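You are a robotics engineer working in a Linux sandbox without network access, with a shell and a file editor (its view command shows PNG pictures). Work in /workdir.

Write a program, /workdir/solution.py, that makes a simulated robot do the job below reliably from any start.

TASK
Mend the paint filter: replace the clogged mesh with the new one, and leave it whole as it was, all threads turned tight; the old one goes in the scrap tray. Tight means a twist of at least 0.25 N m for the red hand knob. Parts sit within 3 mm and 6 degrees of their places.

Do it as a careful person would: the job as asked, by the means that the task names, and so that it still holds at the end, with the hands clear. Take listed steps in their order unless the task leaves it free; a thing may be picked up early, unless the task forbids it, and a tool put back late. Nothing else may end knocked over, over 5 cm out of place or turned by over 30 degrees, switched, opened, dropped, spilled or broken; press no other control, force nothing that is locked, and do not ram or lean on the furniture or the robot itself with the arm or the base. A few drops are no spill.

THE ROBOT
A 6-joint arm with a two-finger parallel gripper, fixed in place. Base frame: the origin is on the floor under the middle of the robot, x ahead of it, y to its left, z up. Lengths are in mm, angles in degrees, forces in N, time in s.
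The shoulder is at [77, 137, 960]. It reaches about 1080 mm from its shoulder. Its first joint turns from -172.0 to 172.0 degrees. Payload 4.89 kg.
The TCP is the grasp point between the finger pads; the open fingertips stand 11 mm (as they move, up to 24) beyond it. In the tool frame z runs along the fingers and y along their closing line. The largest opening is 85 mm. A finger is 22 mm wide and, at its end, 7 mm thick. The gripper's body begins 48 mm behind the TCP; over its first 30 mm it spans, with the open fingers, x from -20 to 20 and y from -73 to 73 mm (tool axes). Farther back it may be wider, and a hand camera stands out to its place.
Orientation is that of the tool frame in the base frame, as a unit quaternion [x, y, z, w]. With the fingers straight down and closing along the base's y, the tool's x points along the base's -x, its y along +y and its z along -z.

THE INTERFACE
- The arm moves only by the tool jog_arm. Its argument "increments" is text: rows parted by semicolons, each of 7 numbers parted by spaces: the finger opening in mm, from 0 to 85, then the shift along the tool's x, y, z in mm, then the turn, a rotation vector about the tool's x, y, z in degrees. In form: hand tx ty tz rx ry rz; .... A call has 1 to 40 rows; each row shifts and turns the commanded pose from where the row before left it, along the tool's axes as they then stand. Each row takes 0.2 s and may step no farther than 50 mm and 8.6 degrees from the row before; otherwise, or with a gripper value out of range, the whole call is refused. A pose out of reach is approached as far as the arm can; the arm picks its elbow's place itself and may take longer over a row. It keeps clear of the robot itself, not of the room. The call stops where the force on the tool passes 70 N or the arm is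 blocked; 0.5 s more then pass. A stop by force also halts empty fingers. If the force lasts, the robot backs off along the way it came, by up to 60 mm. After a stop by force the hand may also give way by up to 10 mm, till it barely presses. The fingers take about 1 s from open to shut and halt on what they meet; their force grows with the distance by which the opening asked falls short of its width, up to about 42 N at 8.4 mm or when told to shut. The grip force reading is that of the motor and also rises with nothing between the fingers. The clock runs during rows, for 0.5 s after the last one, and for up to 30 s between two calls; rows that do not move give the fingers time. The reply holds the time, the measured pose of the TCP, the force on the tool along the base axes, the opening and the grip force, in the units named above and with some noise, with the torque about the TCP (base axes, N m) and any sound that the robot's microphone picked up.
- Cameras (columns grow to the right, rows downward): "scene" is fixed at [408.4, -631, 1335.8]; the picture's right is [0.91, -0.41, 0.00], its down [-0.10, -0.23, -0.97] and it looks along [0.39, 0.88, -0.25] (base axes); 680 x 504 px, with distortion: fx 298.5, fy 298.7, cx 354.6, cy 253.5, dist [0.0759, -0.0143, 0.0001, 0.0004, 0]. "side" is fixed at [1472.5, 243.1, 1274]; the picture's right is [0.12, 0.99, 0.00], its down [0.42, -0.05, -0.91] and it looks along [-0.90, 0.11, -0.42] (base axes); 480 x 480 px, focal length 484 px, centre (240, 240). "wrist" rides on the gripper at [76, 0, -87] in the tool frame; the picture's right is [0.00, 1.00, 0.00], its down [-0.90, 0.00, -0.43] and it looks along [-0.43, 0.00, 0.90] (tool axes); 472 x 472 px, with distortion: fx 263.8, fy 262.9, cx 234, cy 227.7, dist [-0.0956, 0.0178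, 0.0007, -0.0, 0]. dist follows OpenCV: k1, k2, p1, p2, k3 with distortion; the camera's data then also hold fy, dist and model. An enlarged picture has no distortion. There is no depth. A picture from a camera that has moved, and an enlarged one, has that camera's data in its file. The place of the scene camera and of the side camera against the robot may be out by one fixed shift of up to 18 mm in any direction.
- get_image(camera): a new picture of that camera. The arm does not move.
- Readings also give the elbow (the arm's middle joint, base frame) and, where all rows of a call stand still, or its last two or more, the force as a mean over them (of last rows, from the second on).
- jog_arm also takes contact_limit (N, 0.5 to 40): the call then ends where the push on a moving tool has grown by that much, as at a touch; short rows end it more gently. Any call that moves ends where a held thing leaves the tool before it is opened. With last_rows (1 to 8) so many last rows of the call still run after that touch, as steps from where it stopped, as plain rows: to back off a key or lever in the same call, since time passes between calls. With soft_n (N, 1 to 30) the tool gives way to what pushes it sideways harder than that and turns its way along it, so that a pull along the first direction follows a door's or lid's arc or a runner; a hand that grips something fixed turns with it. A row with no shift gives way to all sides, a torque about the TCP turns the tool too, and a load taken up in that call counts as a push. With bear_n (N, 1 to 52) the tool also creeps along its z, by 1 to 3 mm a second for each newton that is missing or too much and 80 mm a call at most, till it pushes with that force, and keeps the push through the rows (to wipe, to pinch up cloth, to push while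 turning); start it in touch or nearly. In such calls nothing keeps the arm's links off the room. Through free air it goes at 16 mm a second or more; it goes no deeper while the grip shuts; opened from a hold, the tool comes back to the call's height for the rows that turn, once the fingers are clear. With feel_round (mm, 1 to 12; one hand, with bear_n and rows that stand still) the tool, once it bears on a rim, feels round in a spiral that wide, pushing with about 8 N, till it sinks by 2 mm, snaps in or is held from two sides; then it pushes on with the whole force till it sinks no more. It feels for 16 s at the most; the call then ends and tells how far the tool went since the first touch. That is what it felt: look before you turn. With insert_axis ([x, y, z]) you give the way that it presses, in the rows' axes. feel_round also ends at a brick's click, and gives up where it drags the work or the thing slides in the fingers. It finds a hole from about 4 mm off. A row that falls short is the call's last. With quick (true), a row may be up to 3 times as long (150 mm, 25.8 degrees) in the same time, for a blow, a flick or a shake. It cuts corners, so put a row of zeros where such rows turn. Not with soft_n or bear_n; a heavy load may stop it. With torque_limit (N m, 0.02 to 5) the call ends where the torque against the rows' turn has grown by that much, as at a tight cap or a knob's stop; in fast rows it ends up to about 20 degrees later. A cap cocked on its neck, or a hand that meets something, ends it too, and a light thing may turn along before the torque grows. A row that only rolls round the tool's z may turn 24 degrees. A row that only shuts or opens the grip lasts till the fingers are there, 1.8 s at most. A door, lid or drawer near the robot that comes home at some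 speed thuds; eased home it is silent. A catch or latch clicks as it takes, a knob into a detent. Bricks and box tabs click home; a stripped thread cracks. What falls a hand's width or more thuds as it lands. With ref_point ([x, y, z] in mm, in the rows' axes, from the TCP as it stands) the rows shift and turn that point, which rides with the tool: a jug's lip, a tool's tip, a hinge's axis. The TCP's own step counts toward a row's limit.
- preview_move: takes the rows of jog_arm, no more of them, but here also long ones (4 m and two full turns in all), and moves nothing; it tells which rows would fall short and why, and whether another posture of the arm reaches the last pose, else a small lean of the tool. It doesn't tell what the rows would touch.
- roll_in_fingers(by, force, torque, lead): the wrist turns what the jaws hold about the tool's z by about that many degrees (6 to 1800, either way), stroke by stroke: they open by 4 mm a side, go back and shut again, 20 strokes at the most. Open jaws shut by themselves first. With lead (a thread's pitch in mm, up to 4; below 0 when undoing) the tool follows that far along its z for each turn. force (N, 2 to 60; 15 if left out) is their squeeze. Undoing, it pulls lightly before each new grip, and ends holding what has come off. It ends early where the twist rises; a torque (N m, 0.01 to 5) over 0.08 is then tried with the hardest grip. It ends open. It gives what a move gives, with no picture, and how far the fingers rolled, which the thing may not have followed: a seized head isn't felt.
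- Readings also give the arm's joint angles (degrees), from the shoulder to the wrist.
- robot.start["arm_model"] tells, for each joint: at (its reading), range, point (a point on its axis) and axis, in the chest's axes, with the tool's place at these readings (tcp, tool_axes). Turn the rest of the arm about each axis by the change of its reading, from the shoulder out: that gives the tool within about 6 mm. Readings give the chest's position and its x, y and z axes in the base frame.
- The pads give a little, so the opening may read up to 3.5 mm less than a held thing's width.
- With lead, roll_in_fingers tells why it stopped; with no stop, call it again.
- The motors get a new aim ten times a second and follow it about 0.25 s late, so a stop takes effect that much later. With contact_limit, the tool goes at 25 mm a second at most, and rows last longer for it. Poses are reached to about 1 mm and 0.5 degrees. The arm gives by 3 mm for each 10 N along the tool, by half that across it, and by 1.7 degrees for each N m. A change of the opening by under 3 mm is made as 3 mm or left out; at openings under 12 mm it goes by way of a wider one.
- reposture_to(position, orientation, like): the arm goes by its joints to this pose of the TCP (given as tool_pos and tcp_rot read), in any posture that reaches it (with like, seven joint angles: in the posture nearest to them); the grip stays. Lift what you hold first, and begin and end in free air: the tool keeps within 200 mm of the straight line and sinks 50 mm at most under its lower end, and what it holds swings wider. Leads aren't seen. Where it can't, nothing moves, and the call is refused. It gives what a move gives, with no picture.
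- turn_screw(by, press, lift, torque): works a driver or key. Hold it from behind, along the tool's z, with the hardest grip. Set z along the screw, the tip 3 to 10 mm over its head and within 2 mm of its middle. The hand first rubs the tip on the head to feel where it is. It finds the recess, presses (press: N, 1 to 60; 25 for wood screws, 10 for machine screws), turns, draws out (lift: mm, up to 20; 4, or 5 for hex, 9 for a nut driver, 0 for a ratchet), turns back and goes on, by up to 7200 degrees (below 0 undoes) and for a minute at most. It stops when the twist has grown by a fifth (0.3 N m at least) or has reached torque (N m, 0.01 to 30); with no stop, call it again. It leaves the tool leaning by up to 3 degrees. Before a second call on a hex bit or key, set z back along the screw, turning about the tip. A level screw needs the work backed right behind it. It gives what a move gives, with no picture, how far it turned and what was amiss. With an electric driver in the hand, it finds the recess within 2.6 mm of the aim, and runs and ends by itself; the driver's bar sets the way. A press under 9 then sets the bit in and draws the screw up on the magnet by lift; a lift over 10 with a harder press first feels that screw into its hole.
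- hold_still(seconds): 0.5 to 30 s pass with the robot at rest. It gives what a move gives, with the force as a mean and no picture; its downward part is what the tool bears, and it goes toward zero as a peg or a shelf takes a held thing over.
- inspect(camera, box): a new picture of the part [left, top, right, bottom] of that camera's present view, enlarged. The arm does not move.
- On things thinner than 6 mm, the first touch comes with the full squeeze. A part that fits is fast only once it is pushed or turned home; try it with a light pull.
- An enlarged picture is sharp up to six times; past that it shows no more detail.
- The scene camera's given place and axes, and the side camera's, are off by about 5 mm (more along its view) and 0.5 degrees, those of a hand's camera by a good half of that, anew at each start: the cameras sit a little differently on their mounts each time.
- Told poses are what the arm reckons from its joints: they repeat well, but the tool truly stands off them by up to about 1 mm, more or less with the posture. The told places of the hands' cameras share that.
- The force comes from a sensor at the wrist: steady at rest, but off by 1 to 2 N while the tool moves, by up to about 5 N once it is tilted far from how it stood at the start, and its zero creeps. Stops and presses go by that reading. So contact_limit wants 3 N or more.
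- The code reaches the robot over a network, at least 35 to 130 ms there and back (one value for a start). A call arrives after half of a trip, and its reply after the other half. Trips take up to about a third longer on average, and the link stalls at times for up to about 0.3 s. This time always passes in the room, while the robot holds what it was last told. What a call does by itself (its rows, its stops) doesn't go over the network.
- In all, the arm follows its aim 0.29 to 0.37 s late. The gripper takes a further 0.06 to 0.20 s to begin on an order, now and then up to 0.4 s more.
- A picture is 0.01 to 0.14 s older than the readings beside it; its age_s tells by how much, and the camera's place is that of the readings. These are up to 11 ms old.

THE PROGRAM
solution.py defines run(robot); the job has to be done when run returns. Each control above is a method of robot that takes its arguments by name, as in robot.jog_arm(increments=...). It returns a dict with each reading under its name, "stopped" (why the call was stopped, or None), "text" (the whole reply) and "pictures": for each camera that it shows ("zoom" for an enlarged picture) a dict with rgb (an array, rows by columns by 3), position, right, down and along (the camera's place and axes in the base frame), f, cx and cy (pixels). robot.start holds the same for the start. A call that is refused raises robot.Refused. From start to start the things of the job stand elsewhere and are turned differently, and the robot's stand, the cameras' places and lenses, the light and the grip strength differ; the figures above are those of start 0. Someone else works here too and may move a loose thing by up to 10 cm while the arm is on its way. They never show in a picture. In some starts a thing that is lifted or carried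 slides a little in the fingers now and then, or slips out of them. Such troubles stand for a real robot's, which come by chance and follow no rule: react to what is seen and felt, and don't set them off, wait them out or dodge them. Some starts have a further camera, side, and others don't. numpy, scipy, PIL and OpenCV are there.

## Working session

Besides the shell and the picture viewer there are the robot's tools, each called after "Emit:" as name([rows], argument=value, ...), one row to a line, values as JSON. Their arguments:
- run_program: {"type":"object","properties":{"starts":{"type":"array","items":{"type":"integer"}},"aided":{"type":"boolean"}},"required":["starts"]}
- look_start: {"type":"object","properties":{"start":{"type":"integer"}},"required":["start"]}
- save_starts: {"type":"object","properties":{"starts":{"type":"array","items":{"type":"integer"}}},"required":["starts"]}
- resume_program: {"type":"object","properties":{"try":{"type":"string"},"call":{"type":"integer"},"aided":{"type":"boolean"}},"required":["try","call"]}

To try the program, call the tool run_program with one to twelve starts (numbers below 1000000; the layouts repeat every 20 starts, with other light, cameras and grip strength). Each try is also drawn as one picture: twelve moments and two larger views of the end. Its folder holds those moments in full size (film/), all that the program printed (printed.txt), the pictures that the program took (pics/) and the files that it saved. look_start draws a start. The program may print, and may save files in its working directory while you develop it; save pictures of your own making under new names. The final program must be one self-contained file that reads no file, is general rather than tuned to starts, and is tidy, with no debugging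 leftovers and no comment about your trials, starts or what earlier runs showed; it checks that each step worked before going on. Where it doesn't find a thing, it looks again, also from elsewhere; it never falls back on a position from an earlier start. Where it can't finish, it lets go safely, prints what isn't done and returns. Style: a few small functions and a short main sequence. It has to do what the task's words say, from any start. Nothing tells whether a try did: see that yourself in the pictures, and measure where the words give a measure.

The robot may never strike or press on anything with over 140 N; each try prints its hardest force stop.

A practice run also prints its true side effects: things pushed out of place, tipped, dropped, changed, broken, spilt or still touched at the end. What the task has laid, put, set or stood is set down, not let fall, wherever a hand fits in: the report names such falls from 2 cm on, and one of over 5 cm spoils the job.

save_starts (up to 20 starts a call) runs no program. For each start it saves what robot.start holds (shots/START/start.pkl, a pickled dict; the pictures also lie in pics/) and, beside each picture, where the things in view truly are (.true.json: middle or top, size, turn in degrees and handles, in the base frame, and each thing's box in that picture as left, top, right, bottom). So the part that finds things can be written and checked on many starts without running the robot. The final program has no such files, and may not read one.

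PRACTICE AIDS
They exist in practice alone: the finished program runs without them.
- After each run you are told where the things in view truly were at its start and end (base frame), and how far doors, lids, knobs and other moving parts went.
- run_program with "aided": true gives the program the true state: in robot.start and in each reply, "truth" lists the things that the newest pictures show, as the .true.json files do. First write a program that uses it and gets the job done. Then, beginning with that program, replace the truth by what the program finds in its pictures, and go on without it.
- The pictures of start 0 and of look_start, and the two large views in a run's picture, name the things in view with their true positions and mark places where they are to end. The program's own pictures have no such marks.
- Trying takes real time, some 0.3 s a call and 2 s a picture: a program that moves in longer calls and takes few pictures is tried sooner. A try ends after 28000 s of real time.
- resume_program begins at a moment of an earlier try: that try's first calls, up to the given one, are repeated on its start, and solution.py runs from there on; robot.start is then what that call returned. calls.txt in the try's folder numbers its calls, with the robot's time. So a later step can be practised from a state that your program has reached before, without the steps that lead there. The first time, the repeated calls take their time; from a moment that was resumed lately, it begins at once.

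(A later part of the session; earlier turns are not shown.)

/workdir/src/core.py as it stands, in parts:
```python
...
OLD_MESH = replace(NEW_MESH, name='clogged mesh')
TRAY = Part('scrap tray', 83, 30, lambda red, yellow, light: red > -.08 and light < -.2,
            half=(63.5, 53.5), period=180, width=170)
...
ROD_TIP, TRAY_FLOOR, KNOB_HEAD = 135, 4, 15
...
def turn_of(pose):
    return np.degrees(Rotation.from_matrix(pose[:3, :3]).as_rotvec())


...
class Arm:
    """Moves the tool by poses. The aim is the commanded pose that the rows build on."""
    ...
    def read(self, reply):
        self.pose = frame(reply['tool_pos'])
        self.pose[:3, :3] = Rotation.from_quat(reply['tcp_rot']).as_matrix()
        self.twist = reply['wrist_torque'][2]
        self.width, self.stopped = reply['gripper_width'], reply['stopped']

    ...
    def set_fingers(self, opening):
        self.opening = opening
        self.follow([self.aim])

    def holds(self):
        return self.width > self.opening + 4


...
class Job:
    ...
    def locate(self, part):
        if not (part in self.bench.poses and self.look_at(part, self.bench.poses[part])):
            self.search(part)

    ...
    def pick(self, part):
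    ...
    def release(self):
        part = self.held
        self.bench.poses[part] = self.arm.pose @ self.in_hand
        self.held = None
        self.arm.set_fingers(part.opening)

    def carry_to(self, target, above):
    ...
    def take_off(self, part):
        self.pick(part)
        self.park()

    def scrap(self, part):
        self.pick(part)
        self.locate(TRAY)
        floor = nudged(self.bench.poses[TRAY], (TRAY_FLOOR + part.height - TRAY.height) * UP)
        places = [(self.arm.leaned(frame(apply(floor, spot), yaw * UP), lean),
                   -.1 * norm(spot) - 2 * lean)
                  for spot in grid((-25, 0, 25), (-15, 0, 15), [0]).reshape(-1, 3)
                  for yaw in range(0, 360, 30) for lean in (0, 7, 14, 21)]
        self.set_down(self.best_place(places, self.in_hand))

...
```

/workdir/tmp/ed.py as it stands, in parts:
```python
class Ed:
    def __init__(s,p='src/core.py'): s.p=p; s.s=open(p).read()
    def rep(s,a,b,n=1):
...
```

```bash
cd /workdir && python3 - <<'E'
s=open('src/core.py').read()
def rep(a,b):
    global s
    assert s.count(a)==1,(s.count(a),a)
    s=s.replace(a,b)
rep("""        self.pick(part)
        self.locate(TRAY)
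        floor =""","""        self.locate(TRAY)
        self.pick(part)
        floor =""")
rep("""        part = self.held
        self.bench.poses[part] = self.arm.pose @ self.in_hand
        self.held = None
        self.arm.set_fingers(part.opening)
""","""        \"\"\"Open the fingers. A part that has left them already lies no higher than the rod.\"\"\"
        part, pose = self.held, self.arm.pose @ self.in_hand
        if not self.arm.holds():
            pose[2, 3] = min(pose[2, 3], self.bench.table + ROD_TIP)
        self.bench.poses[part], self.held = pose, None
        self.arm.set_fingers(part.opening)
""")
open('src/core.py','w').write(s)
print(max(map(len,s.splitlines())))
E
cat > src/exp_slip_old.py <<'E'

import traceback as _tb, os as _os
_follow = Arm.follow
_T = dict(job=None, n=0, m=0, rng=np.random.default_rng(int.from_bytes(_os.urandom(4), 'little')))
_init = Job.__init__
def _job_init(self, robot):
    _init(self, robot); _T['job'] = self
Job.__init__ = _job_init
def _slippery(self, poses, **limits):
    job, rng = _T['job'], _T['rng']
    names = [f.name for f in _tb.extract_stack()]
    if not (job and job.held and 'skim' in names and self.holds() and len(poses) > 4):
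        return _follow(self, poses, **limits)
    if job.held is OLD_MESH and _T['n'] < 1:
        _T['n'] += 1
        at = rng.integers(0, min(len(poses) - 3, 36))
    elif job.held is not OLD_MESH and _T['n'] and _T['m'] < 1 and rng.random() < .3:
        _T['m'] += 1
        at = rng.integers(0, min(len(poses) - 3, 36))
    else:
        return _follow(self, poses, **limits)
    rows = []
    for k, pose in enumerate(poses[:at + 3]):
        step, self.aim = inv(self.aim) @ pose, pose
        rows.append(' '.join(f'{v:.3f}' for v in (self.opening if k < at else job.held.width + 6, *step[:3, 3], *turn_of(step))))
    self.read(self.robot.jog_arm(increments='; '.join(rows)))
    self.aim = self.pose
    self.set_fingers(self.opening)
    print('TEST SLIP', job.held.name, 'at', (poses[at][:3, 3] - job.bench.rod[:3, 3]).round())
    return False
Arm.follow = _slippery
E
cat src/core.py src/exp_slip_old.py src/debug.py > solution.py; python3 -c "import ast;ast.parse(open('solution.py').read())"
```

```text
100
```

Emit:
run_program(starts=[84,0,7,9,12,15,18,19], aided=true)

```text
start 84: the program ran to its end; ended at 625 s after 301 calls; force stops 0; side effects: none; picture: runs/028_start84/film.png
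truly, at the start (base frame, mm): new mesh middle [520.0, 305.0, 760.0], turned -62.0 degrees; filter housing middle [610.0, 375.0, 804.0], turned 0.0 degrees; brass seal collar middle [610.0, 375.0, 847.0], turned 0.0 degrees; red hand knob middle [610.0, 375.0, 865.0], turned 0.0 degrees; scrap tray top [800.0, 303.0, 739.0], turned 25.0 degrees; steel upright middle [260.0, 400.0, 827.0], turned 0.0 degrees; steel upright middle [260.0, 310.0, 827.0], turned 0.0 degrees; steel upright middle [350.0, 400.0, 827.0], turned 0.0 degrees; rock wool slab middle [305.0, 510.0, 826.0], turned 0.0 degrees; steel upright middle [350.0, 310.0, 827.0], turned 0.0 degrees; upright socket box middle [255.0, 238.0, 790.0], turned 0.0 degrees
truly, at the end (base frame, mm): new mesh middle [520.0, 305.0, 760.0], turned -62.0 degrees; white pressure ring middle [475.0, 360.0, 743.0], turned 120.0 degrees; filter housing middle [686.0, 495.0, 772.0], turned 90.0 degrees; brass seal collar middle [475.0, 435.0, 741.0], turned 30.0 degrees; red hand knob middle [745.0, 434.0, 747.0], turned -120.0 degrees; clogged mesh middle [609.0, 375.0, 853.0], turned -14.0 degrees; scrap tray top [800.0, 303.0, 739.0], turned 25.0 degrees; steel upright middle [350.0, 310.0, 827.0], turned 0.0 degrees; steel upright middle [350.0, 400.0, 827.0], turned 0.0 degrees; steel upright middle [260.0, 310.0, 827.0], turned 0.0 degrees
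TEST SLIP clogged mesh at [ 13.  -4. 228.]
Looking again: the clogged mesh slipped out of the fingers.
Stopped, as the clogged mesh is not to be found on the table. Not done: scrap the clogged mesh; fit the new mesh; fit the pressure ring; fit the housing; fit the brass collar; fit the red knob; tighten the knob

start 0: the program ran to its end; ended at 1242 s after 605 calls; force stops 0; side effects: none; picture: runs/028_start0/film.png
truly, at the start (base frame, mm): new mesh middle [758.0, 515.0, 760.0], turned -160.0 degrees; filter housing middle [660.0, 375.0, 804.0], turned 0.0 degrees; brass seal collar middle [660.0, 375.0, 847.0], turned 0.0 degrees; red hand knob middle [660.0, 375.0, 865.0], turned 0.0 degrees; scrap tray top [826.0, 295.0, 739.0], turned 3.0 degrees; steel upright middle [400.0, 310.0, 827.0], turned 0.0 degrees; upright socket box middle [305.0, 238.0, 790.0], turned 0.0 degrees; steel upright middle [310.0, 310.0, 827.0], turned 0.0 degrees; steel upright middle [400.0, 400.0, 827.0], turned 0.0 degrees
truly, at the end (base frame, mm): new mesh middle [660.0, 375.0, 792.0], turned -166.0 degrees; filter housing middle [660.0, 375.0, 804.0], turned 17.0 degrees; brass seal collar middle [660.0, 375.0, 847.0], turned 27.0 degrees; red hand knob middle [660.0, 375.0, 865.0], turned -151.0 degrees; clogged mesh middle [826.0, 296.0, 764.0], turned -89.0 degrees; scrap tray top [826.0, 295.0, 739.0], turned 3.0 degrees; steel upright middle [400.0, 400.0, 827.0], turned 0.0 degrees; scrap tray middle [826.0, 295.0, 750.0], turned 3.0 degrees; steel upright middle [400.0, 310.0, 827.0], turned 0.0 degrees; leaflet middle [775.0, 670.0, 868.0], turned 4.0 degrees; rock wool slab middle [355.0, 510.0, 826.0], turned 0.0 degrees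; steel upright middle [310.0, 400.0, 827.0], turned 0.0 degrees; black leakage switch middle [978.0, 330.0, 772.0], turned 0.0 degrees; steel upright middle [310.0, 310.0, 827.0], turned 0.0 degrees; white blanking piece middle [965.0, 470.0, 746.0], turned 0.0 degrees; upright socket box middle [305.0, 238.0, 790.0], turned 0.0 degrees
Looking again: the brass collar slipped out of the fingers.
TEST SLIP clogged mesh at [ -0.   0. 227.]
Looking again: the clogged mesh slipped out of the fingers.
Looking again: the new mesh is not where it was.
Looking again: the pressure ring slipped out of the fingers.
TEST SLIP housing at [ 57.  17. 216.]
Looking again: the housing slipped out of the fingers.

start 7: the program ran to its end; ended at 682 s after 321 calls; force stops 0; side effects: none; picture: runs/028_start7/film.png
truly, at the start (base frame, mm): new mesh middle [674.0, 231.0, 760.0], turned 75.0 degrees; filter housing middle [660.0, 375.0, 804.0], turned 0.0 degrees; brass seal collar middle [660.0, 375.0, 847.0], turned 0.0 degrees; red hand knob middle [660.0, 375.0, 865.0], turned 0.0 degrees; scrap tray top [841.0, 302.0, 739.0], turned -21.0 degrees; steel upright middle [400.0, 310.0, 827.0], turned 0.0 degrees
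truly, at the end (base frame, mm): new mesh middle [674.0, 231.0, 760.0], turned 75.0 degrees; white pressure ring middle [541.0, 466.0, 743.0], turned -30.0 degrees; filter housing middle [795.0, 450.0, 772.0], turned 0.0 degrees; brass seal collar middle [711.0, 463.0, 741.0], turned 0.0 degrees; red hand knob middle [631.0, 480.0, 747.0], turned -150.0 degrees; clogged mesh middle [659.0, 373.0, 853.0], turned 1.0 degrees; scrap tray top [841.0, 302.0, 739.0], turned -21.0 degrees; steel upright middle [400.0, 310.0, 827.0], turned 0.0 degrees; steel upright middle [400.0, 400.0, 827.0], turned 0.0 degrees; steel upright middle [310.0, 310.0, 827.0], turned 0.0 degrees
Looking again: the brass collar slipped out of the fingers.
TEST SLIP clogged mesh at [  0.  -0. 227.]
Looking again: the clogged mesh slipped out of the fingers.
Stopped, as the clogged mesh is not to be found on the table. Not done: scrap the clogged mesh; fit the new mesh; fit the pressure ring; fit the housing; fit the brass collar; fit the red knob; tighten the knob

start 9: the program ran to its end; ended at 1032 s after 505 calls; force stops 0; side effects: none; picture: runs/028_start9/film.png
truly, at the start (base frame, mm): new mesh middle [606.0, 455.0, 760.0], turned -38.0 degrees; filter housing middle [610.0, 375.0, 804.0], turned 0.0 degrees; brass seal collar middle [610.0, 375.0, 847.0], turned 0.0 degrees; red hand knob middle [610.0, 375.0, 865.0], turned 0.0 degrees; scrap tray top [803.0, 322.0, 739.0], turned 8.0 degrees; steel upright middle [350.0, 310.0, 827.0], turned 0.0 degrees; steel upright middle [350.0, 400.0, 827.0], turned 0.0 degrees; steel upright middle [260.0, 310.0, 827.0], turned 0.0 degrees; steel upright middle [260.0, 400.0, 827.0], turned 0.0 degrees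; rock wool slab middle [305.0, 510.0, 826.0], turned 0.0 degrees; upright socket box middle [255.0, 238.0, 790.0], turned 0.0 degrees
truly, at the end (base frame, mm): new mesh middle [610.0, 375.0, 792.0], turned -74.0 degrees; filter housing middle [610.0, 375.0, 804.0], turned 0.0 degrees; brass seal collar middle [610.0, 374.0, 847.0], turned 14.0 degrees; red hand knob middle [610.0, 375.0, 865.0], turned -152.0 degrees; clogged mesh middle [768.0, 333.0, 764.0], turned -50.0 degrees; scrap tray top [803.0, 322.0, 739.0], turned 8.0 degrees; steel upright middle [350.0, 400.0, 827.0], turned 0.0 degrees; scrap tray middle [803.0, 322.0, 750.0], turned 8.0 degrees; steel upright middle [350.0, 310.0, 827.0], turned 0.0 degrees; leaflet middle [650.0, 699.0, 868.0], turned 19.0 degrees; rock wool slab middle [305.0, 510.0, 826.0], turned 0.0 degrees; black leakage switch middle [928.0, 330.0, 772.0], turned 0.0 degrees; steel upright middle [260.0, 400.0, 827.0], turned 0.0 degrees; steel upright middle [260.0, 310.0, 827.0], turned 0.0 degrees; white blanking piece middle [915.0, 470.0, 746.0], turned 0.0 degrees; upright socket box middle [255.0, 238.0, 790.0], turned 0.0 degrees
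TEST SLIP clogged mesh at [160. -44. 158.]
Looking again: the clogged mesh slipped out of the fingers.
TEST SLIP new mesh at [ -4.  80. 100.]
Looking again: the new mesh slipped out of the fingers.
Looking again: the new mesh is not where it was.

start 12: the program ran to its end; ended at 990 s after 511 calls; force stops 0; side effects: none; picture: runs/028_start12/film.png
truly, at the start (base frame, mm): new mesh middle [505.0, 315.0, 760.0], turned 140.0 degrees; filter housing middle [510.0, 375.0, 804.0], turned 0.0 degrees; brass seal collar middle [510.0, 375.0, 847.0], turned 0.0 degrees; red hand knob middle [510.0, 375.0, 865.0], turned 0.0 degrees; scrap tray top [654.0, 445.0, 739.0], turned 32.0 degrees
truly, at the end (base frame, mm): new mesh middle [510.0, 375.0, 792.0], turned 155.0 degrees; filter housing middle [509.0, 375.0, 804.0], turned -15.0 degrees; brass seal collar middle [510.0, 375.0, 847.0], turned -16.0 degrees; red hand knob middle [510.0, 375.0, 865.0], turned 146.0 degrees; clogged mesh middle [654.0, 446.0, 764.0], turned 60.0 degrees; scrap tray top [654.0, 445.0, 739.0], turned 32.0 degrees; scrap tray middle [654.0, 445.0, 750.0], turned 32.0 degrees; steel upright middle [250.0, 400.0, 827.0], turned 0.0 degrees; steel upright middle [250.0, 310.0, 827.0], turned 0.0 degrees; rock wool slab middle [205.0, 510.0, 826.0], turned 0.0 degrees; black leakage switch middle [828.0, 330.0, 772.0], turned 0.0 degrees; steel upright middle [160.0, 400.0, 827.0], turned 0.0 degrees; steel upright middle [160.0, 310.0, 827.0], turned 0.0 degrees; leaflet middle [508.0, 748.0, 868.0], turned 18.0 degrees; white blanking piece middle [815.0, 470.0, 746.0], turned 0.0 degrees; upright socket box middle [155.0, 238.0, 790.0], turned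 0.0 degrees
TEST SLIP clogged mesh at [  0.   0. 227.]
Looking again: the clogged mesh slipped out of the fingers.
Looking again: the new mesh is not where it was.
Looking again: the pressure ring slipped out of the fingers.

start 15: the program ran to its end; ended at 1041 s after 520 calls; force stops 0; side effects: pf old was dropped, not set down; picture: runs/028_start15/film.png
truly, at the start (base frame, mm): new mesh middle [783.0, 60.0, 760.0], turned 89.0 degrees; filter housing middle [732.0, 11.0, 804.0], turned -45.0 degrees; brass seal collar middle [732.0, 11.0, 847.0], turned -45.0 degrees; red hand knob middle [732.0, 11.0, 865.0], turned -45.0 degrees; scrap tray top [813.0, -118.0, 739.0], turned -58.0 degrees; steel upright middle [438.0, 212.0, 827.0], turned -45.0 degrees; steel upright middle [502.0, 276.0, 827.0], turned -45.0 degrees; steel upright middle [502.0, 149.0, 827.0], turned -45.0 degrees; upright socket box middle [384.0, 165.0, 790.0], turned -45.0 degrees; steel upright middle [566.0, 212.0, 827.0], turned -45.0 degrees; rock wool slab middle [612.0, 322.0, 826.0], turned -45.0 degrees; short top track middle [217.0, 344.0, 748.0], turned -45.0 degrees
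truly, at the end (base frame, mm): new mesh middle [731.0, 11.0, 792.0], turned 73.0 degrees; filter housing middle [732.0, 10.0, 804.0], turned -30.0 degrees; brass seal collar middle [732.0, 11.0, 847.0], turned 0.0 degrees; red hand knob middle [732.0, 11.0, 865.0], turned 160.0 degrees; clogged mesh middle [818.0, -112.0, 754.0], turned -4.0 degrees; scrap tray top [813.0, -118.0, 739.0], turned -58.0 degrees; scrap tray middle [813.0, -118.0, 750.0], turned -58.0 degrees; leaflet middle [921.0, 207.0, 868.0], turned -31.0 degrees; steel upright middle [566.0, 212.0, 827.0], turned -45.0 degrees; steel upright middle [502.0, 149.0, 827.0], turned -45.0 degrees; rock wool slab middle [612.0, 322.0, 826.0], turned -45.0 degrees; black leakage switch middle [925.0, -246.0, 772.0], turned -45.0 degrees; steel upright middle [502.0, 276.0, 827.0], turned -45.0 degrees; steel upright middle [438.0, 212.0, 827.0], turned -45.0 degrees; white blanking piece middle [1015.0, -138.0, 746.0], turned -45.0 degrees; upright socket box middle [384.0, 165.0, 790.0], turned -45.0 degrees
TEST SLIP clogged mesh at [ 16. -26. 213.]
Looking again: the clogged mesh slipped out of the fingers.
Looking again: the new mesh is not where it was.
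TEST SLIP housing at [-59. -47. 144.]
Looking again: the housing slipped out of the fingers.

start 18: the program ran to its end; ended at 954 s after 446 calls; force stops 0; side effects: none; picture: runs/028_start18/film.png
truly, at the start (base frame, mm): new mesh middle [624.0, 651.0, 760.0], turned -22.0 degrees; filter housing middle [710.0, 525.0, 804.0], turned 0.0 degrees; brass seal collar middle [710.0, 525.0, 847.0], turned 0.0 degrees; red hand knob middle [710.0, 525.0, 865.0], turned 0.0 degrees; scrap tray top [919.0, 491.0, 739.0], turned 7.0 degrees; steel upright middle [450.0, 460.0, 827.0], turned 0.0 degrees; steel upright middle [360.0, 460.0, 827.0], turned 0.0 degrees; steel upright middle [450.0, 550.0, 827.0], turned 0.0 degrees; upright socket box middle [355.0, 388.0, 790.0], turned 0.0 degrees; steel upright middle [360.0, 550.0, 827.0], turned 0.0 degrees; rock wool slab middle [405.0, 660.0, 826.0], turned 0.0 degrees
truly, at the end (base frame, mm): new mesh middle [624.0, 651.0, 760.0], turned -22.0 degrees; white pressure ring middle [680.0, 630.0, 743.0], turned -60.0 degrees; filter housing middle [710.0, 435.0, 772.0], turned 30.0 degrees; brass seal collar middle [575.0, 481.0, 741.0], turned 90.0 degrees; red hand knob middle [559.0, 571.0, 747.0], turned -120.0 degrees; clogged mesh middle [847.0, 577.0, 750.0], turned 8.0 degrees; scrap tray top [919.0, 491.0, 739.0], turned 7.0 degrees; scrap tray middle [919.0, 491.0, 750.0], turned 7.0 degrees; black leakage switch middle [1028.0, 480.0, 772.0], turned 0.0 degrees; orange surge cartridge middle [1065.0, 400.0, 760.0], turned 0.0 degrees; orange surge cartridge middle [1105.0, 400.0, 760.0], turned 0.0 degrees; red main switch middle [1098.0, 510.0, 772.0], turned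 0.0 degrees; white blanking piece middle [1015.0, 620.0, 746.0], turned 0.0 degrees; green circuit breaker middle [1157.0, 410.0, 772.0], turned 0.0 degrees; yellow circuit breaker middle [1157.0, 520.0, 772.0], turned 0.0 degrees; surge protector base middle [1098.0, 620.0, 763.0], turned 0.0 degrees
TEST SLIP clogged mesh at [ 51. -10. 184.]
Looking again: the clogged mesh slipped out of the fingers.
Looking again: the clogged mesh found no footing where it should.
Looking again: the clogged mesh slipped out of the fingers.
Stopped, as the place for the clogged mesh is out of reach. Not done: scrap the clogged mesh; fit the new mesh; fit the pressure ring; fit the housing; fit the brass collar; fit the red knob; tighten the knob

start 19: the program ran to its end; ended at 602 s after 298 calls; force stops 0; side effects: pf old on the floor; pf old was dropped, not set down; picture: runs/028_start19/film.png
truly, at the start (base frame, mm): new mesh middle [843.0, 426.0, 760.0], turned -117.0 degrees; filter housing middle [710.0, 375.0, 804.0], turned 0.0 degrees; brass seal collar middle [710.0, 375.0, 847.0], turned 0.0 degrees; red hand knob middle [710.0, 375.0, 865.0], turned 0.0 degrees; scrap tray top [570.0, 401.0, 739.0], turned 92.0 degrees; steel upright middle [450.0, 310.0, 827.0], turned 0.0 degrees; steel upright middle [450.0, 400.0, 827.0], turned 0.0 degrees; steel upright middle [360.0, 310.0, 827.0], turned 0.0 degrees; steel upright middle [360.0, 400.0, 827.0], turned 0.0 degrees; rock wool slab middle [405.0, 510.0, 826.0], turned 0.0 degrees; upright socket box middle [355.0, 238.0, 790.0], turned 0.0 degrees; scrap tray middle [570.0, 401.0, 750.0], turned 92.0 degrees
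truly, at the end (base frame, mm): new mesh middle [843.0, 426.0, 760.0], turned -117.0 degrees; white pressure ring middle [711.0, 285.0, 743.0], turned 60.0 degrees; filter housing middle [681.0, 510.0, 772.0], turned 60.0 degrees; brass seal collar middle [860.0, 315.0, 741.0], turned 0.0 degrees; red hand knob middle [769.0, 496.0, 747.0], turned -120.0 degrees; scrap tray top [568.0, 401.0, 739.0], turned 92.0 degrees; steel upright middle [450.0, 310.0, 827.0], turned 0.0 degrees; steel upright middle [450.0, 400.0, 827.0], turned 0.0 degrees; steel upright middle [360.0, 310.0, 827.0], turned 0.0 degrees; scrap tray middle [568.0, 401.0, 750.0], turned 92.0 degrees
TEST SLIP clogged mesh at [-13.   2. 226.]
Looking again: the clogged mesh slipped out of the fingers.
Stopped, as the clogged mesh is not to be found on the table. Not done: scrap the clogged mesh; fit the new mesh; fit the pressure ring; fit the housing; fit the brass collar; fit the red knob; tighten the knob
```

```bash
cd /workdir && for s in 84 7; do echo "== $s"; grep -n -A14 "TEST SLIP" runs/028_start$s/log.txt | cut -c1-190; grep FOUND runs/028_start$s/log.txt | cut -c1-200;  grep -m2 LUMPS runs/028_start$s/log.txt | cut -c1-200; done; echo == 18; grep -n -A200 "TEST SLIP" runs/028_start18/log.txt | grep -v "survey\|look_round\|FIT\|places" | cut -c1-200 | head -120
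```

```text
== 84
219:## TEST SLIP clogged mesh at [ 13.  -4. 228.]
220-## Looking again: the clogged mesh slipped out of the fingers.
221-202 419s let_go/release/set_fingers [648.3 361.1 945.5] tilt 0.3 j6 9.8 F [-0.9 -0.2 -0.9] T 0.0 w 42.5  
222-203 421s let_go [647.8 361.1 990.7] tilt 0.4 j6 9.8 F [-0.8  0.3 -0.6] T -0.01 w 42.5  
223-204 423s locate/look_at/fly [648.9 361.2 990.2] tilt 0.3 j6 9.8 F [-0.1  0.5 -1. ] T -0.01 w 42.5  
224-205    SEE clogged mesh NONE [653.3 352.5 870. ] off [ 5.2 -8.4  0.4] tilt 1/4 az -117 yaw -19 sc 0.17 q 0.17 err [ 44.5 -22.1  -8. ]
225-206 426s locate/search/look_on_rod/look_at/fly [609.9 374.  990.3] tilt 0.3 j6 12.0 F [-0.3  0.  -0.9] T -0.02 w 42.5  
226-207    SEE clogged mesh NONE [600.  371.6 812. ] off [-9.  -2.3 -4.6] tilt 11/4 az -118 yaw -0 sc 0.21 q 0.33 err [ -6.8   0.7 -65.5]
227-208 434s locate/search/survey/fly [ 756.7  464.9 1094.6] tilt 6.1 j6 160.9 F [-0.7 -0.4 -0.7] T 0.0 w 42.5  
228-210 438s locate/search/survey/fly [ 649.5  391.3 1094.2] tilt 0.2 j6 114.3 F [-0.1  0.8 -0.4] T -0.01 w 42.5  
229-212 441s locate/search/survey/fly [ 545.6  470.6 1094.9] tilt 0.2 j6 79.8 F [-0.3  0.2 -0.7] T 0.0 w 42.5  
230-214 446s locate/search/survey/fly [ 618.9  361.8 1094.9] tilt 0.2 j6 23.5 F [-1.1  0.3 -0.4] T -0.01 w 42.5  
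231-216 449s locate/search/survey/fly [ 538.2  258.8 1094.6] tilt 0.2 j6 -28.4 F [ 0.3  0.6 -0.6] T 0.0 w 42.5  
232-218 453s locate/search/survey/fly [ 646.7  331.2 1094.6] tilt 0.3 j6 -70.0 F [-0.5 -0.1 -0.5] T -0.01 w 42.5  
233-220 457s locate/search/survey/fly [ 749.8  250.3 1094.2] tilt 0.3 j6 -123.2 F [-0.6 -0.1 -0.3] T -0.02 w 42.5  
   LUMPS [] truth [('clogged mesh', [609.0, 375.0, 853.0], 4)]
   LUMPS [] truth [('clogged mesh', [609.0, 375.0, 853.0], 4)]
== 7
234:## TEST SLIP clogged mesh at [  0.  -0. 227.]
235-## Looking again: the clogged mesh slipped out of the fingers.
236-223 471s let_go/release/set_fingers [696.  359.4 936.9] tilt 0.6 j6 -1.9 F [-0.1 -0.5  0. ] T 0.0 w 42.0  
237-224 473s let_go [696.  359.1 982.5] tilt 0.6 j6 -1.9 F [ 0.1 -1.  -0.2] T 0.0 w 42.0  
238-225 475s locate/look_at/fly [696.5 358.6 982.3] tilt 0.4 j6 -1.8 F [ 0.4 -0.2 -0.4] T 0.01 w 42.0  
239-226    SEE clogged mesh NONE [708.3 353.  862.7] off [12.5 -6.1 -6.4] tilt 3/6 az 128 yaw 6 sc 0.16 q 0.20 err [ 50.  -20.8 -15.2]
240-227 478s locate/search/look_on_rod/look_at/fly [661.1 375.7 981.7] tilt 0.2 j6 0.5 F [ 0.3 -0.4  0.4] T -0.02 w 42.0  
241-228    SEE clogged mesh NONE [652.7 372.9 805.4] off [ -7.5  -2.3 -10.7] tilt 3/6 az -146 yaw -0 sc 0.23 q 0.38 err [ -5.2   0.7 -72.6]
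242-229 486s locate/search/survey/fly [ 807.3  460.  1094.2] tilt 12.1 j6 160.8 F [-1.1 -0.4 -0.8] T 0.0 w 42.0  
243-231 490s locate/search/survey/fly [ 698.   389.3 1094.6] tilt 0.2 j6 114.7 F [ 0.1 -0.1 -0.3] T 0.0 w 42.0  
244-233 494s locate/search/survey/fly [ 595.6  471.3 1094. ] tilt 0.3 j6 79.1 F [-0.5 -0.3 -0.4] T 0.0 w 42.0  
245-235 498s locate/search/survey/fly [ 666.1  361.1 1094.1] tilt 0.1 j6 23.3 F [-0.5 -0.2 -0.2] T 0.01 w 42.0  
246-237 502s locate/search/survey/fly [ 583.   260.3 1094.1] tilt 0.2 j6 -28.0 F [-0.5 -0.1 -0.6] T 0.0 w 42.0  
247-239 506s locate/search/survey/fly [ 693.6  329.2 1094.1] tilt 0.2 j6 -69.9 F [ 0.3 -0.8  0.1] T 0.0 w 42.0  
248-241 510s locate/search/survey/fly [ 794.2  246.1 1094.6] tilt 0.2 j6 -122.4 F [-0.4  0.7 -0.1] T -0.01 w 42.0  
   FOUND brass collar [49.7 87.8 12.4] tilt 0 {'new mesh': ([674.0, 231.0, 760.0], 0), 'filter housing': ([660.0, 375.0, 804.0], 0), 'brass seal collar': ([711.0, 463.0, 741.0], 0), 'red hand knob': (
   LUMPS [] truth [('clogged mesh', [659.0, 373.0, 853.0], 6)]
   LUMPS [] truth [('clogged mesh', [659.0, 373.0, 853.0], 6)]
== 18
220:## TEST SLIP clogged mesh at [ 51. -10. 184.]
221-## Looking again: the clogged mesh slipped out of the fingers.
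222-203 430s let_go/release/set_fingers [791.  509.8 889.8] tilt 9.6 j6 -3.5 F [ 0.5 -0.2  0. ] T -0.01 w 42.4  
223-204 432s let_go [790.8 510.3 935. ] tilt 9.6 j6 -3.4 F [-0.2 -0.5 -0.5] T -0.01 w 42.4  
224-205 434s locate/look_at/fly [790.1 510.7 935.1] tilt 2.9 j6 -3.6 F [ 0.2 -0.1  0. ] T -0.01 w 42.4  
225-206    SEE clogged mesh NONE [805.  503.6 865.7] off [12.6 -7.7 -4.6] tilt 9/90 az -137 yaw -0 sc 0.06 q 0.17 err [13.  89.3 91. ]
226-207 438s locate/search/look_on_rod/look_at/fly [711.7 526.8 934.5] tilt 0.2 j6 -0.3 F [ 0.2  0.6 -0.2] T 0.0 w 42.4  
227-208    SEE clogged mesh NONE [702.1 521.  809.6] off [-8.7 -5.2 -7.7] tilt 6/90 az 67 yaw -0 sc 0.20 q 0.32 err [-93.9 101.7  34.7]
237-225 483s locate/search/pick_out/look_at/fly [ 749.2  663.3 1095.5] tilt 30.1 j6 164.7 F [ 0.4 -0.6  0. ] T 0.01 w 42.4  
238-226    SEE clogged mesh NONE [902.4 780.5 786.2] off [-1.6  5.4  0.9] tilt 5/90 az -176 yaw -0 sc 0.14 q 0.19 err [109.3 363.6  11.3]
239-227 486s locate/search/pick_out/look_at/fly [ 773.7  640.5 1095.3] tilt 29.9 j6 160.6 F [ 0.3 -0.1  0.1] T -0.03 w 42.4  
240-228    SEE clogged mesh NONE [956.8 773.3 819.3] off [-12.1   0.2  34. ] tilt 15/90 az -62 yaw 1 sc 0.18 q 0.18 err [158.8 361.9  45.2]
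241-   LUMPS [[796.0, 419.0]] truth [('clogged mesh', [795.0, 417.0, 750.0], 90)]
265-252    SEE clogged mesh ok [794.9 443.7 750.1] off [-0.   0.3  0.2] tilt 90/90 az 93 yaw 3 sc 0.45 q 0.87 err [1.1 1.7 0. ]
266-   FOUND clogged mesh [ 84.1 -82.5  14.8] tilt 90 {'new mesh': ([624.0, 651.0, 760.0], 0), 'filter housing': ([710.0, 435.0, 772.0], 0), 'brass seal collar': ([575.0, 481.0, 741.0], 0), 'red hand 
267-253 544s locate/look_at/fly [559.4 565.4 914. ] tilt 0.2 j6 125.3 F [ 0.4  0.4 -0.5] T -0.01 w 42.4  
268-254    SEE red knob ok [559.4 572.5 759.2] off [-0.1  0.2  0.3] tilt 1/0 az -90 yaw -120 sc 0.64 q 0.88 err [0.4 1.7 0.2]
269-255 547s locate/look_at/fly [576.2 482.3 913.7] tilt 0.2 j6 119.1 F [ 0.4  0.6 -0.1] T -0.01 w 42.4  
270-256    SEE brass collar ok [576.1 482.3 747.4] off [ 0.1 -0.1 -0.2] tilt 0/0 az -116 yaw 90 sc 0.62 q 0.90 err [1.1 1.3 0.4]
271-257 550s locate/look_at/fly [711.4 426.2 913.5] tilt 0.2 j6 110.3 F [-0.3  0.1 -0.7] T 0.0 w 42.4  
272-258    SEE housing ok [710.8 436.7 808.8] off [ 0.   0.  -0.7] tilt 0/0 az 153 yaw 30 sc 0.70 q 0.90 err [ 0.9  1.7 -0.2]
273-259 554s locate/look_at/fly [679.7 630.8 913.6] tilt 0.2 j6 124.0 F [ 0.7  0.1 -0.1] T 0.0 w 42.4  
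274-260    SEE pressure ring ok [680.4 631.4 751.4] off [-0.1  0.5 -0. ] tilt 0/0 az -77 yaw -60 sc 0.58 q 0.92 err [0.4 1.4 0.4]
275-261 557s locate/look_at/fly [624.5 652.1 913.7] tilt 0.2 j6 127.4 F [ 0.7  0.2 -0.1] T 0.0 w 42.4  
276-262    SEE new mesh ok [625.  652.7 784.9] off [-0.1 -0.6 -0.2] tilt 0/0 az -97 yaw -0 sc 0.58 q 0.91 err [ 1.   1.8 -0.1]
277-263 561s is_scrapped/locate/look_at/fly [887. 412. 953.] tilt 12.1 j6 105.4 F [-0.2  0.5 -0.1] T -0.03 w 42.4  
278-264    SEE scrap tray ok [918.2 494.3 766. ] off [-3.3  0.7  0.7] tilt 1/0 az -155 yaw 7 sc 0.62 q 0.97 err [-0.7  3.3  1. ]
279-   PLAN clogged mesh [795.3 435.7 767.6] roll 109 tilt 0 gap 5 inside 0
288-   PLAN clogged mesh [795.3 435.7 767.6] roll 109 tilt 0 gap 5 inside 0
289-281 599s take_off/pick/reach_for/set_fingers [ 825.   443.2 1095.7] tilt 15.1 j6 -157.9 F [ 0.3 -0.6 -0.2] T 0.0 w 42.4  
290-282 608s take_off/pick/reach_for/travel/approach/fly [ 797.8  436.8 1096.6] tilt 9.6 j6 88.8 F [0.4 0.4 0.1] T -0.02 w 42.4  
291-283 610s take_off/pick/reach_for/travel/approach/fly [ 795.5  435.1 1095.1] tilt 9.1 j6 108.7 F [ 0.5 -0.1 -0.5] T -0.01 w 42.4  
292-284 613s take_off/pick/reach_for/travel/approach [795.4 435.5 825.3] tilt 0.8 j6 108.7 F [ 0.6 -0.3  0.6] T 0.0 w 42.4  
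293-285 615s take_off/pick/reach_for/travel [794.8 435.4 800.5] tilt 0.3 j6 108.7 F [ 0.5 -0.1  0.2] T 0.02 w 42.4  
294-286    SEE clogged mesh ok [795.1 443.4 750.2] off [ 0.2 -0.3  0.1] tilt 90/90 az 93 yaw 3 sc 0.39 q 0.78 err [1.3 1.4 0.1]
295-287 617s take_off/pick/reach_for [794.9 435.5 791. ] tilt 0.3 j6 108.7 F [ 0.3  0.2 -0.1] T 0.01 w 42.4  
296-288 619s take_off/pick/reach_for [795.2 435.7 768.1] tilt 0.5 j6 108.8 F [0.3 0.5 0.2] T 0.01 w 42.4  
297-289    SEE clogged mesh ok [794.9 443.3 750.2] off [-0.2 -0.2  0. ] tilt 90/90 az 93 yaw 3 sc 0.41 q 0.84 err [1.2 1.3 0.1]
298-290 621s take_off/pick/close_on/set_fingers [795.2 435.7 768.2] tilt 0.5 j6 108.8 F [ 0.2 -0.2  0.2] T 0.01 w 30.0  
299-291 624s take_off/pick/rise [795.  435.6 793.3] tilt 0.5 j6 108.8 F [ 0.5  0.1 -1.6] T 0.0 w 30.0  
300-292    SEE clogged mesh ok [795.4 443.5 775.1] off [ 0.6  0.3 -0.2] tilt 90/90 az 92 yaw 2 sc 0.43 q 0.87 err [ 0.4  1.5 -0. ]
301-   HOLD [ 8.   0.9 18.2] axis [57.3  0.5]
302-   PLAN clogged mesh [815.8 618.  763.7] roll -61 tilt 40 gap 24 inside 0
303-293 634s take_off/park/lay_down/set_down/carry_to/travel/approach/skim [815.9 629.  793.7] tilt 21.4 j6 -58.7 F [ 0.8 -0.4 -0.3] T 0.01 w 30.0  
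304-294 635s take_off/park/lay_down/set_down/carry_to/travel/approach/skim [815.9 629.1 793.4] tilt 21.4 j6 -58.6 F [ 0.8 -0.5 -0.4] T 0.01 w 30.0  
305-295 636s take_off/park/lay_down/set_down/carry_to/travel/approach [814.5 628.4 793. ] tilt 14.3 j6 -58.6 F [ 0.9  0.3 -1.1] T -0.01 w 30.0  ['out of reach, approached as far as the arm can: row 3 
306-296 637s take_off/park/lay_down/set_down/carry_to/travel [814.6 628.3 793.2] tilt 14.3 j6 -58.7 F [ 1.  0. -1.] T -0.01 w 30.0  ['out of reach, approached as far as the arm can: row 1 (row 1: join
307-297    SEE clogged mesh ok [818.8 625.9 774.9] off [1.1 2.9 0.6] tilt 98/98 az -89 yaw 179 sc 0.41 q 0.86 err [0.4 1.6 0.2]
308-   HOLD [ 5.  -0.3 18.3] axis [57.3  0.5]
309-298 639s take_off/park/lay_down/set_down [814.  627.6 792.5] tilt 14.2 j6 -58.7 F [ 0.5 -0.2 -0.8] T -0.01 w 30.0  ['out of reach, approached as far as the arm can: row 1 (row 1: joint 3 at its en
310-299 643s take_off/park/lay_down/set_down/rise [813.6 627.1 779.8] tilt 14.2 j6 -58.7 F [0.6 0.1 0. ] T 0.0 w 30.0  
311-## Looking again: the clogged mesh found no footing where it should.
312-   PLAN clogged mesh [815.8 618.  763.7] roll -61 tilt 40 gap 24 inside 0
313-300 646s let_go/park/lay_down/set_down/carry_to/travel/approach/skim [814.9 626.4 793.6] tilt 21.1 j6 -58.8 F [ 0.6  0.  -0.7] T -0.03 w 30.0  
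314-301 648s let_go/park/lay_down/set_down/carry_to/travel/approach [813.7 625.1 792.9] tilt 13.7 j6 -58.8 F [0.4 0.2 0. ] T -0.02 w 30.0  ['out of reach, approached as far as the arm can: row 3 (row 
315-302 649s let_go/park/lay_down/set_down/carry_to/travel [813.3 624.4 793.7] tilt 13.5 j6 -58.8 F [0.7 0.1 0. ] T -0.02 w 30.0  ['out of reach, approached as far as the arm can: row 1 (row 1: joint 
316-303    SEE clogged mesh ok [817.4 621.5 775. ] off [ 0.2 -0.3 -0.4] tilt 97/97 az -89 yaw 179 sc 0.42 q 0.86 err [1.1 1.3 0.1]
317-   HOLD [ 5.3 -0.4 18.6] axis [57.3  0.5]
318-304 651s let_go/park/lay_down/set_down [812.6 624.  793.2] tilt 13.5 j6 -58.8 F [ 0.   0.7 -0.2] T -0.04 w 30.0  ['out of reach, approached as far as the arm can: row 1 (row 1: joint 3 at its end 
319-305 653s let_go/park/lay_down/set_down/rise [812.1 624.7 784.7] tilt 13.5 j6 -58.8 F [0.  0.7 1.3] T -0.03 w 18.4 stopped in row 11: the held thing left the tool; the command 
320-306 655s let_go/release/set_fingers [812.2 624.7 784.7] tilt 13.5 j6 -58.8 F [0.1 0.9 0. ] T -0.02 w 42.4  
321-307 657s let_go [812.  624.2 829.7] tilt 19.2 j6 -58.8 F [ 0.6  0.2 -0.3] T -0.02 w 42.4  
322-308 660s locate/look_at/stoop/approach/fly [811.6 528.5 839.6] tilt 6.2 j6 -64.0 F [ 0.5  0.6 -0.4] T -0.02 w 42.4  
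323-309 662s locate/look_at/stoop/approach [811.6 528.7 826.8] tilt 6.2 j6 -64.0 F [-0.2  0.  -0.2] T 0.0 w 42.4  
324-310    SEE clogged mesh NONE [821.1 625.3 768.9] off [4.9 3.5 2.9] tilt 97/90 az -89 yaw 180 sc 0.20 q 0.16 err [-0.5 16.1 23. ]
325-311 666s locate/search/look_on_rod/look_at/fly [711.1 527.2 917.7] tilt 0.3 j6 -61.0 F [1.2 0.3 0. ] T -0.01 w 42.4  
326-312    SEE clogged mesh NONE [721.1 514.9 822.8] off [ 10.3 -11.3   5.5] tilt 1/90 az -11 yaw -0 sc 0.15 q 0.24 err [-100.2 -119.    48.8]
336-329 708s locate/search/pick_out/look_at/fly [ 770.7  643.4 1095.5] tilt 30.1 j6 156.3 F [ 0.6 -0.4  0. ] T -0.01 w 42.4  
337-330    SEE clogged mesh NONE [966.6 778.1 797.8] off [-3.3 -0.9 12.5] tilt 12/90 az -88 yaw 0 sc 0.17 q 0.18 err [145.4 149.3  24.3]
338-331 711s locate/search/pick_out/look_at/fly [ 750.7  664.7 1096.1] tilt 30.0 j6 155.2 F [ 0.7  0.  -0.1] T -0.02 w 42.4  
339-332    SEE clogged mesh NONE [899.1 783.3 802.7] off [-5.9  6.2 17.4] tilt 4/90 az -126 yaw -0 sc 0.18 q 0.21 err [ 79.2 150.9  28.8]
340-   LUMPS [[822.0, 635.0]] truth [('clogged mesh', [821.0, 634.0, 749.0], 90)]
364-356    SEE clogged mesh ok [818.7 610.5 749.9] off [ 0.4  0.  -0. ] tilt 90/90 az -99 yaw -9 sc 0.45 q 0.88 err [1.5 1.2 1. ]
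365-   FOUND clogged mesh [108.   84.3  14.6] tilt 90 {'new mesh': ([624.0, 651.0, 760.0], 0), 'filter housing': ([710.0, 435.0, 772.0], 0), 'brass seal collar': ([575.0, 481.0, 741.0], 0), 'red hand 
366-357 769s locate/look_at/fly [560.  579.8 918.6] tilt 0.2 j6 -42.2 F [ 1.1  0.5 -0.3] T -0.01 w 42.4  
367-358    SEE red knob ok [559.3 572.1 759.7] off [-0.1 -0.4  0.5] tilt 1/0 az 80 yaw -120 sc 0.63 q 0.88 err [0.3 1.  0.7]
368-359 772s locate/look_at/fly [575.6 482.2 918.7] tilt 0.2 j6 -49.2 F [ 0.5  1.  -1.1] T 0.0 w 42.4  
369-360    SEE brass collar ok [576.2 482.1 747.6] off [ 0.1 -0.2  0.2] tilt 0/0 az -119 yaw 90 sc 0.68 q 0.91 err [1.2 1.1 0.6]
370-361 775s locate/look_at/fly [712.  446.4 918.6] tilt 0.2 j6 -56.7 F [ 0.   0.6 -0.3] T 0.0 w 42.4  
371-362    SEE housing ok [710.9 436.7 808.8] off [ 0.1  0.1 -0. ] tilt 0/0 az -156 yaw 30 sc 0.71 q 0.92 err [ 1.2  1.8 -0.2]
372-363 778s locate/look_at/fly [680.  631.7 917.8] tilt 3.0 j6 -44.4 F [ 0.6  0.5 -0.2] T -0.01 w 42.4  
373-364    SEE pressure ring ok [680.9 631.  751.5] off [ 0.4 -0.4  0.1] tilt 0/0 az -131 yaw -60 sc 0.53 q 0.92 err [0.9 1.  0.5]
374-365 781s locate/look_at/fly [624.9 653.9 918.6] tilt 0.1 j6 -40.9 F [0.5 0.5 0. ] T 0.0 w 42.4  
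375-366    SEE new mesh ok [625.1 652.5 785.5] off [ 0.1 -0.2  0.6] tilt 0/0 az -155 yaw -0 sc 0.55 q 0.94 err [1.1 1.5 0.5]
376-367 786s is_scrapped/locate/look_at/fly [862.1 531.  962.3] tilt 20.8 j6 -55.9 F [0.1 0.4 0. ] T -0.05 w 42.4  
377-368    SEE scrap tray ok [921.8 493.7 759.7] off [ 3.6 -0.5 -5.6] tilt 1/0 az 170 yaw 7 sc 0.60 q 0.95 err [ 3.1  2.7 -5.3]
378-   PLAN clogged mesh [818.3 607.3 763.4] roll -52 tilt 40 gap 22 inside 0
379-369 788s take_off/pick/reach_for/set_fingers [862.1 531.1 962.3] tilt 20.8 j6 -55.9 F [ 0.2  0.3 -0.3] T -0.05 w 42.4  
380-370 792s take_off/pick/reach_for/travel/approach/fly [818.1 607.4 961.9] tilt 39.8 j6 -51.8 F [ 1.1  0.2 -0.6] T 0.06 w 42.4  
381-371 795s take_off/pick/reach_for/travel/approach [818.2 607.2 796. ] tilt 39.8 j6 -51.8 F [0.7 1.  0.1] T 0.03 w 42.4  
382-372 797s take_off/pick/reach_for/travel [818.3 607.3 796.1] tilt 39.8 j6 -51.8 F [0.7 0.7 0.3] T 0.03 w 42.4  
383-373    SEE clogged mesh ok [818.3 610.4 750.1] off [-0.4 -0.1  0.1] tilt 90/90 az -99 yaw -9 sc 0.46 q 0.84 err [1.  1.1 1.1]
384-374 799s take_off/pick/reach_for [818.  607.3 786.3] tilt 39.8 j6 -51.8 F [ 0.9 -0.2 -0.1] T 0.08 w 42.4  
385-375 801s take_off/pick/reach_for [817.4 607.  763.3] tilt 39.8 j6 -51.8 F [0.8 0.2 0. ] T 0.04 w 42.4  
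386-376    SEE clogged mesh ok [818.4 610.7 749.9] off [ 0.   0.3 -0.2] tilt 89/90 az -99 yaw -8 sc 0.49 q 0.88 err [1.1 1.4 0.5]
387-377 803s take_off/pick/close_on/set_fingers [817.5 606.9 763.3] tilt 40.3 j6 -51.7 F [0.8 0.7 0. ] T 0.03 w 28.9  
388-378 805s take_off/pick/rise [817.4 606.7 788.5] tilt 40.3 j6 -51.7 F [ 0.1  0.9 -0.9] T -0.04 w 28.9  
389-379    SEE clogged mesh ok [818.2 610.6 775.1] off [-0.1  0.1  0.1] tilt 89/90 az -99 yaw -9 sc 0.45 q 0.85 err [ 1.   1.3 -0.2]
390-   HOLD [ 5.6 -0.2 12.7] axis [43.2  0.3]
391-   PLAN clogged mesh [829.2 603.  789.4] roll 129 tilt 49 gap 30 inside 0
392-380 814s take_off/park/set_down/carry_to/travel/approach/skim [828.7 603.5 814.8] tilt 49.1 j6 129.2 F [ 0.4  0.4 -0.4] T -0.01 w 18.4 stopped in row 34: the held thing left the tool; the command 
393-## Looking again: the clogged mesh slipped out of the fingers.
394-381 816s let_go/release/set_fingers [828.7 603.4 814.8] tilt 49.1 j6 129.2 F [ 0.1  0.6 -0.7] T -0.05 w 42.4  
395-382 818s let_go [828.7 603.2 859.7] tilt 49.1 j6 129.2 F [ 0.6  0.1 -1. ] T 0.02 w 42.4  
396-383 822s locate/look_at/fly [813.7 606.3 867.9] tilt 18.2 j6 128.0 F [ 0.4 -0.3 -0.3] T -0.02 w 42.4  
397-384    SEE clogged mesh NONE [829.7 613.  818.5] off [-0.5 -3.8  7.8] tilt 6/90 az -150 yaw 180 sc 0.22 q 0.22 err [-15.2  37.2  43.6]
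398-385 826s locate/search/look_on_rod/look_at/fly [710.4 525.  917.7] tilt 0.3 j6 125.8 F [ 1.   0.2 -0.2] T -0.01 w 42.4  
399-386    SEE clogged mesh NONE [716.3 540.3 827.8] off [ 5.5 14.1 10.5] tilt 0/90 az 90 yaw -0 sc 0.16 q 0.23 err [-130.7  -36.8   52.8]
409-403 868s locate/search/pick_out/look_at/fly [ 765.6  647.3 1096.4] tilt 30.0 j6 -150.5 F [ 1.2 -0.7 -0.1] T 0.03 w 42.4  
410-404    SEE clogged mesh NONE [968.3 776.7 791.6] off [ -3.6 -12.4   6.3] tilt 5/90 az 80 yaw -0 sc 0.16 q 0.18 err [120.9 197.5  16.7]
411-405 871s locate/search/pick_out/look_at/fly [ 747.7  665.5 1096. ] tilt 30.1 j6 -145.3 F [ 1.1 -0.3  0.1] T 0.01 w 42.4  
412-406    SEE clogged mesh NONE [898.1 779.8 809. ] off [-7.8 -0.3 23.7] tilt 5/90 az 114 yaw 0 sc 0.13 q 0.20 err [ 52.  200.9  34.1]
413-407 874s locate/search/pick_out/look_at/fly [ 773.4  640.7 1096.3] tilt 29.8 j6 -143.3 F [ 0.8  0.8 -0.4] T -0.06 w 42.4  
414-408    SEE clogged mesh NONE [971.7 778.9 782.5] off [ 2.8  6.9 -2.8] tilt 15/90 az 141 yaw 1 sc 0.17 q 0.19 err [129.7 197.9   8.4]
415-   LUMPS [[857.0, 573.0]] truth [('clogged mesh', [847.0, 577.0, 750.0], 90)]
```

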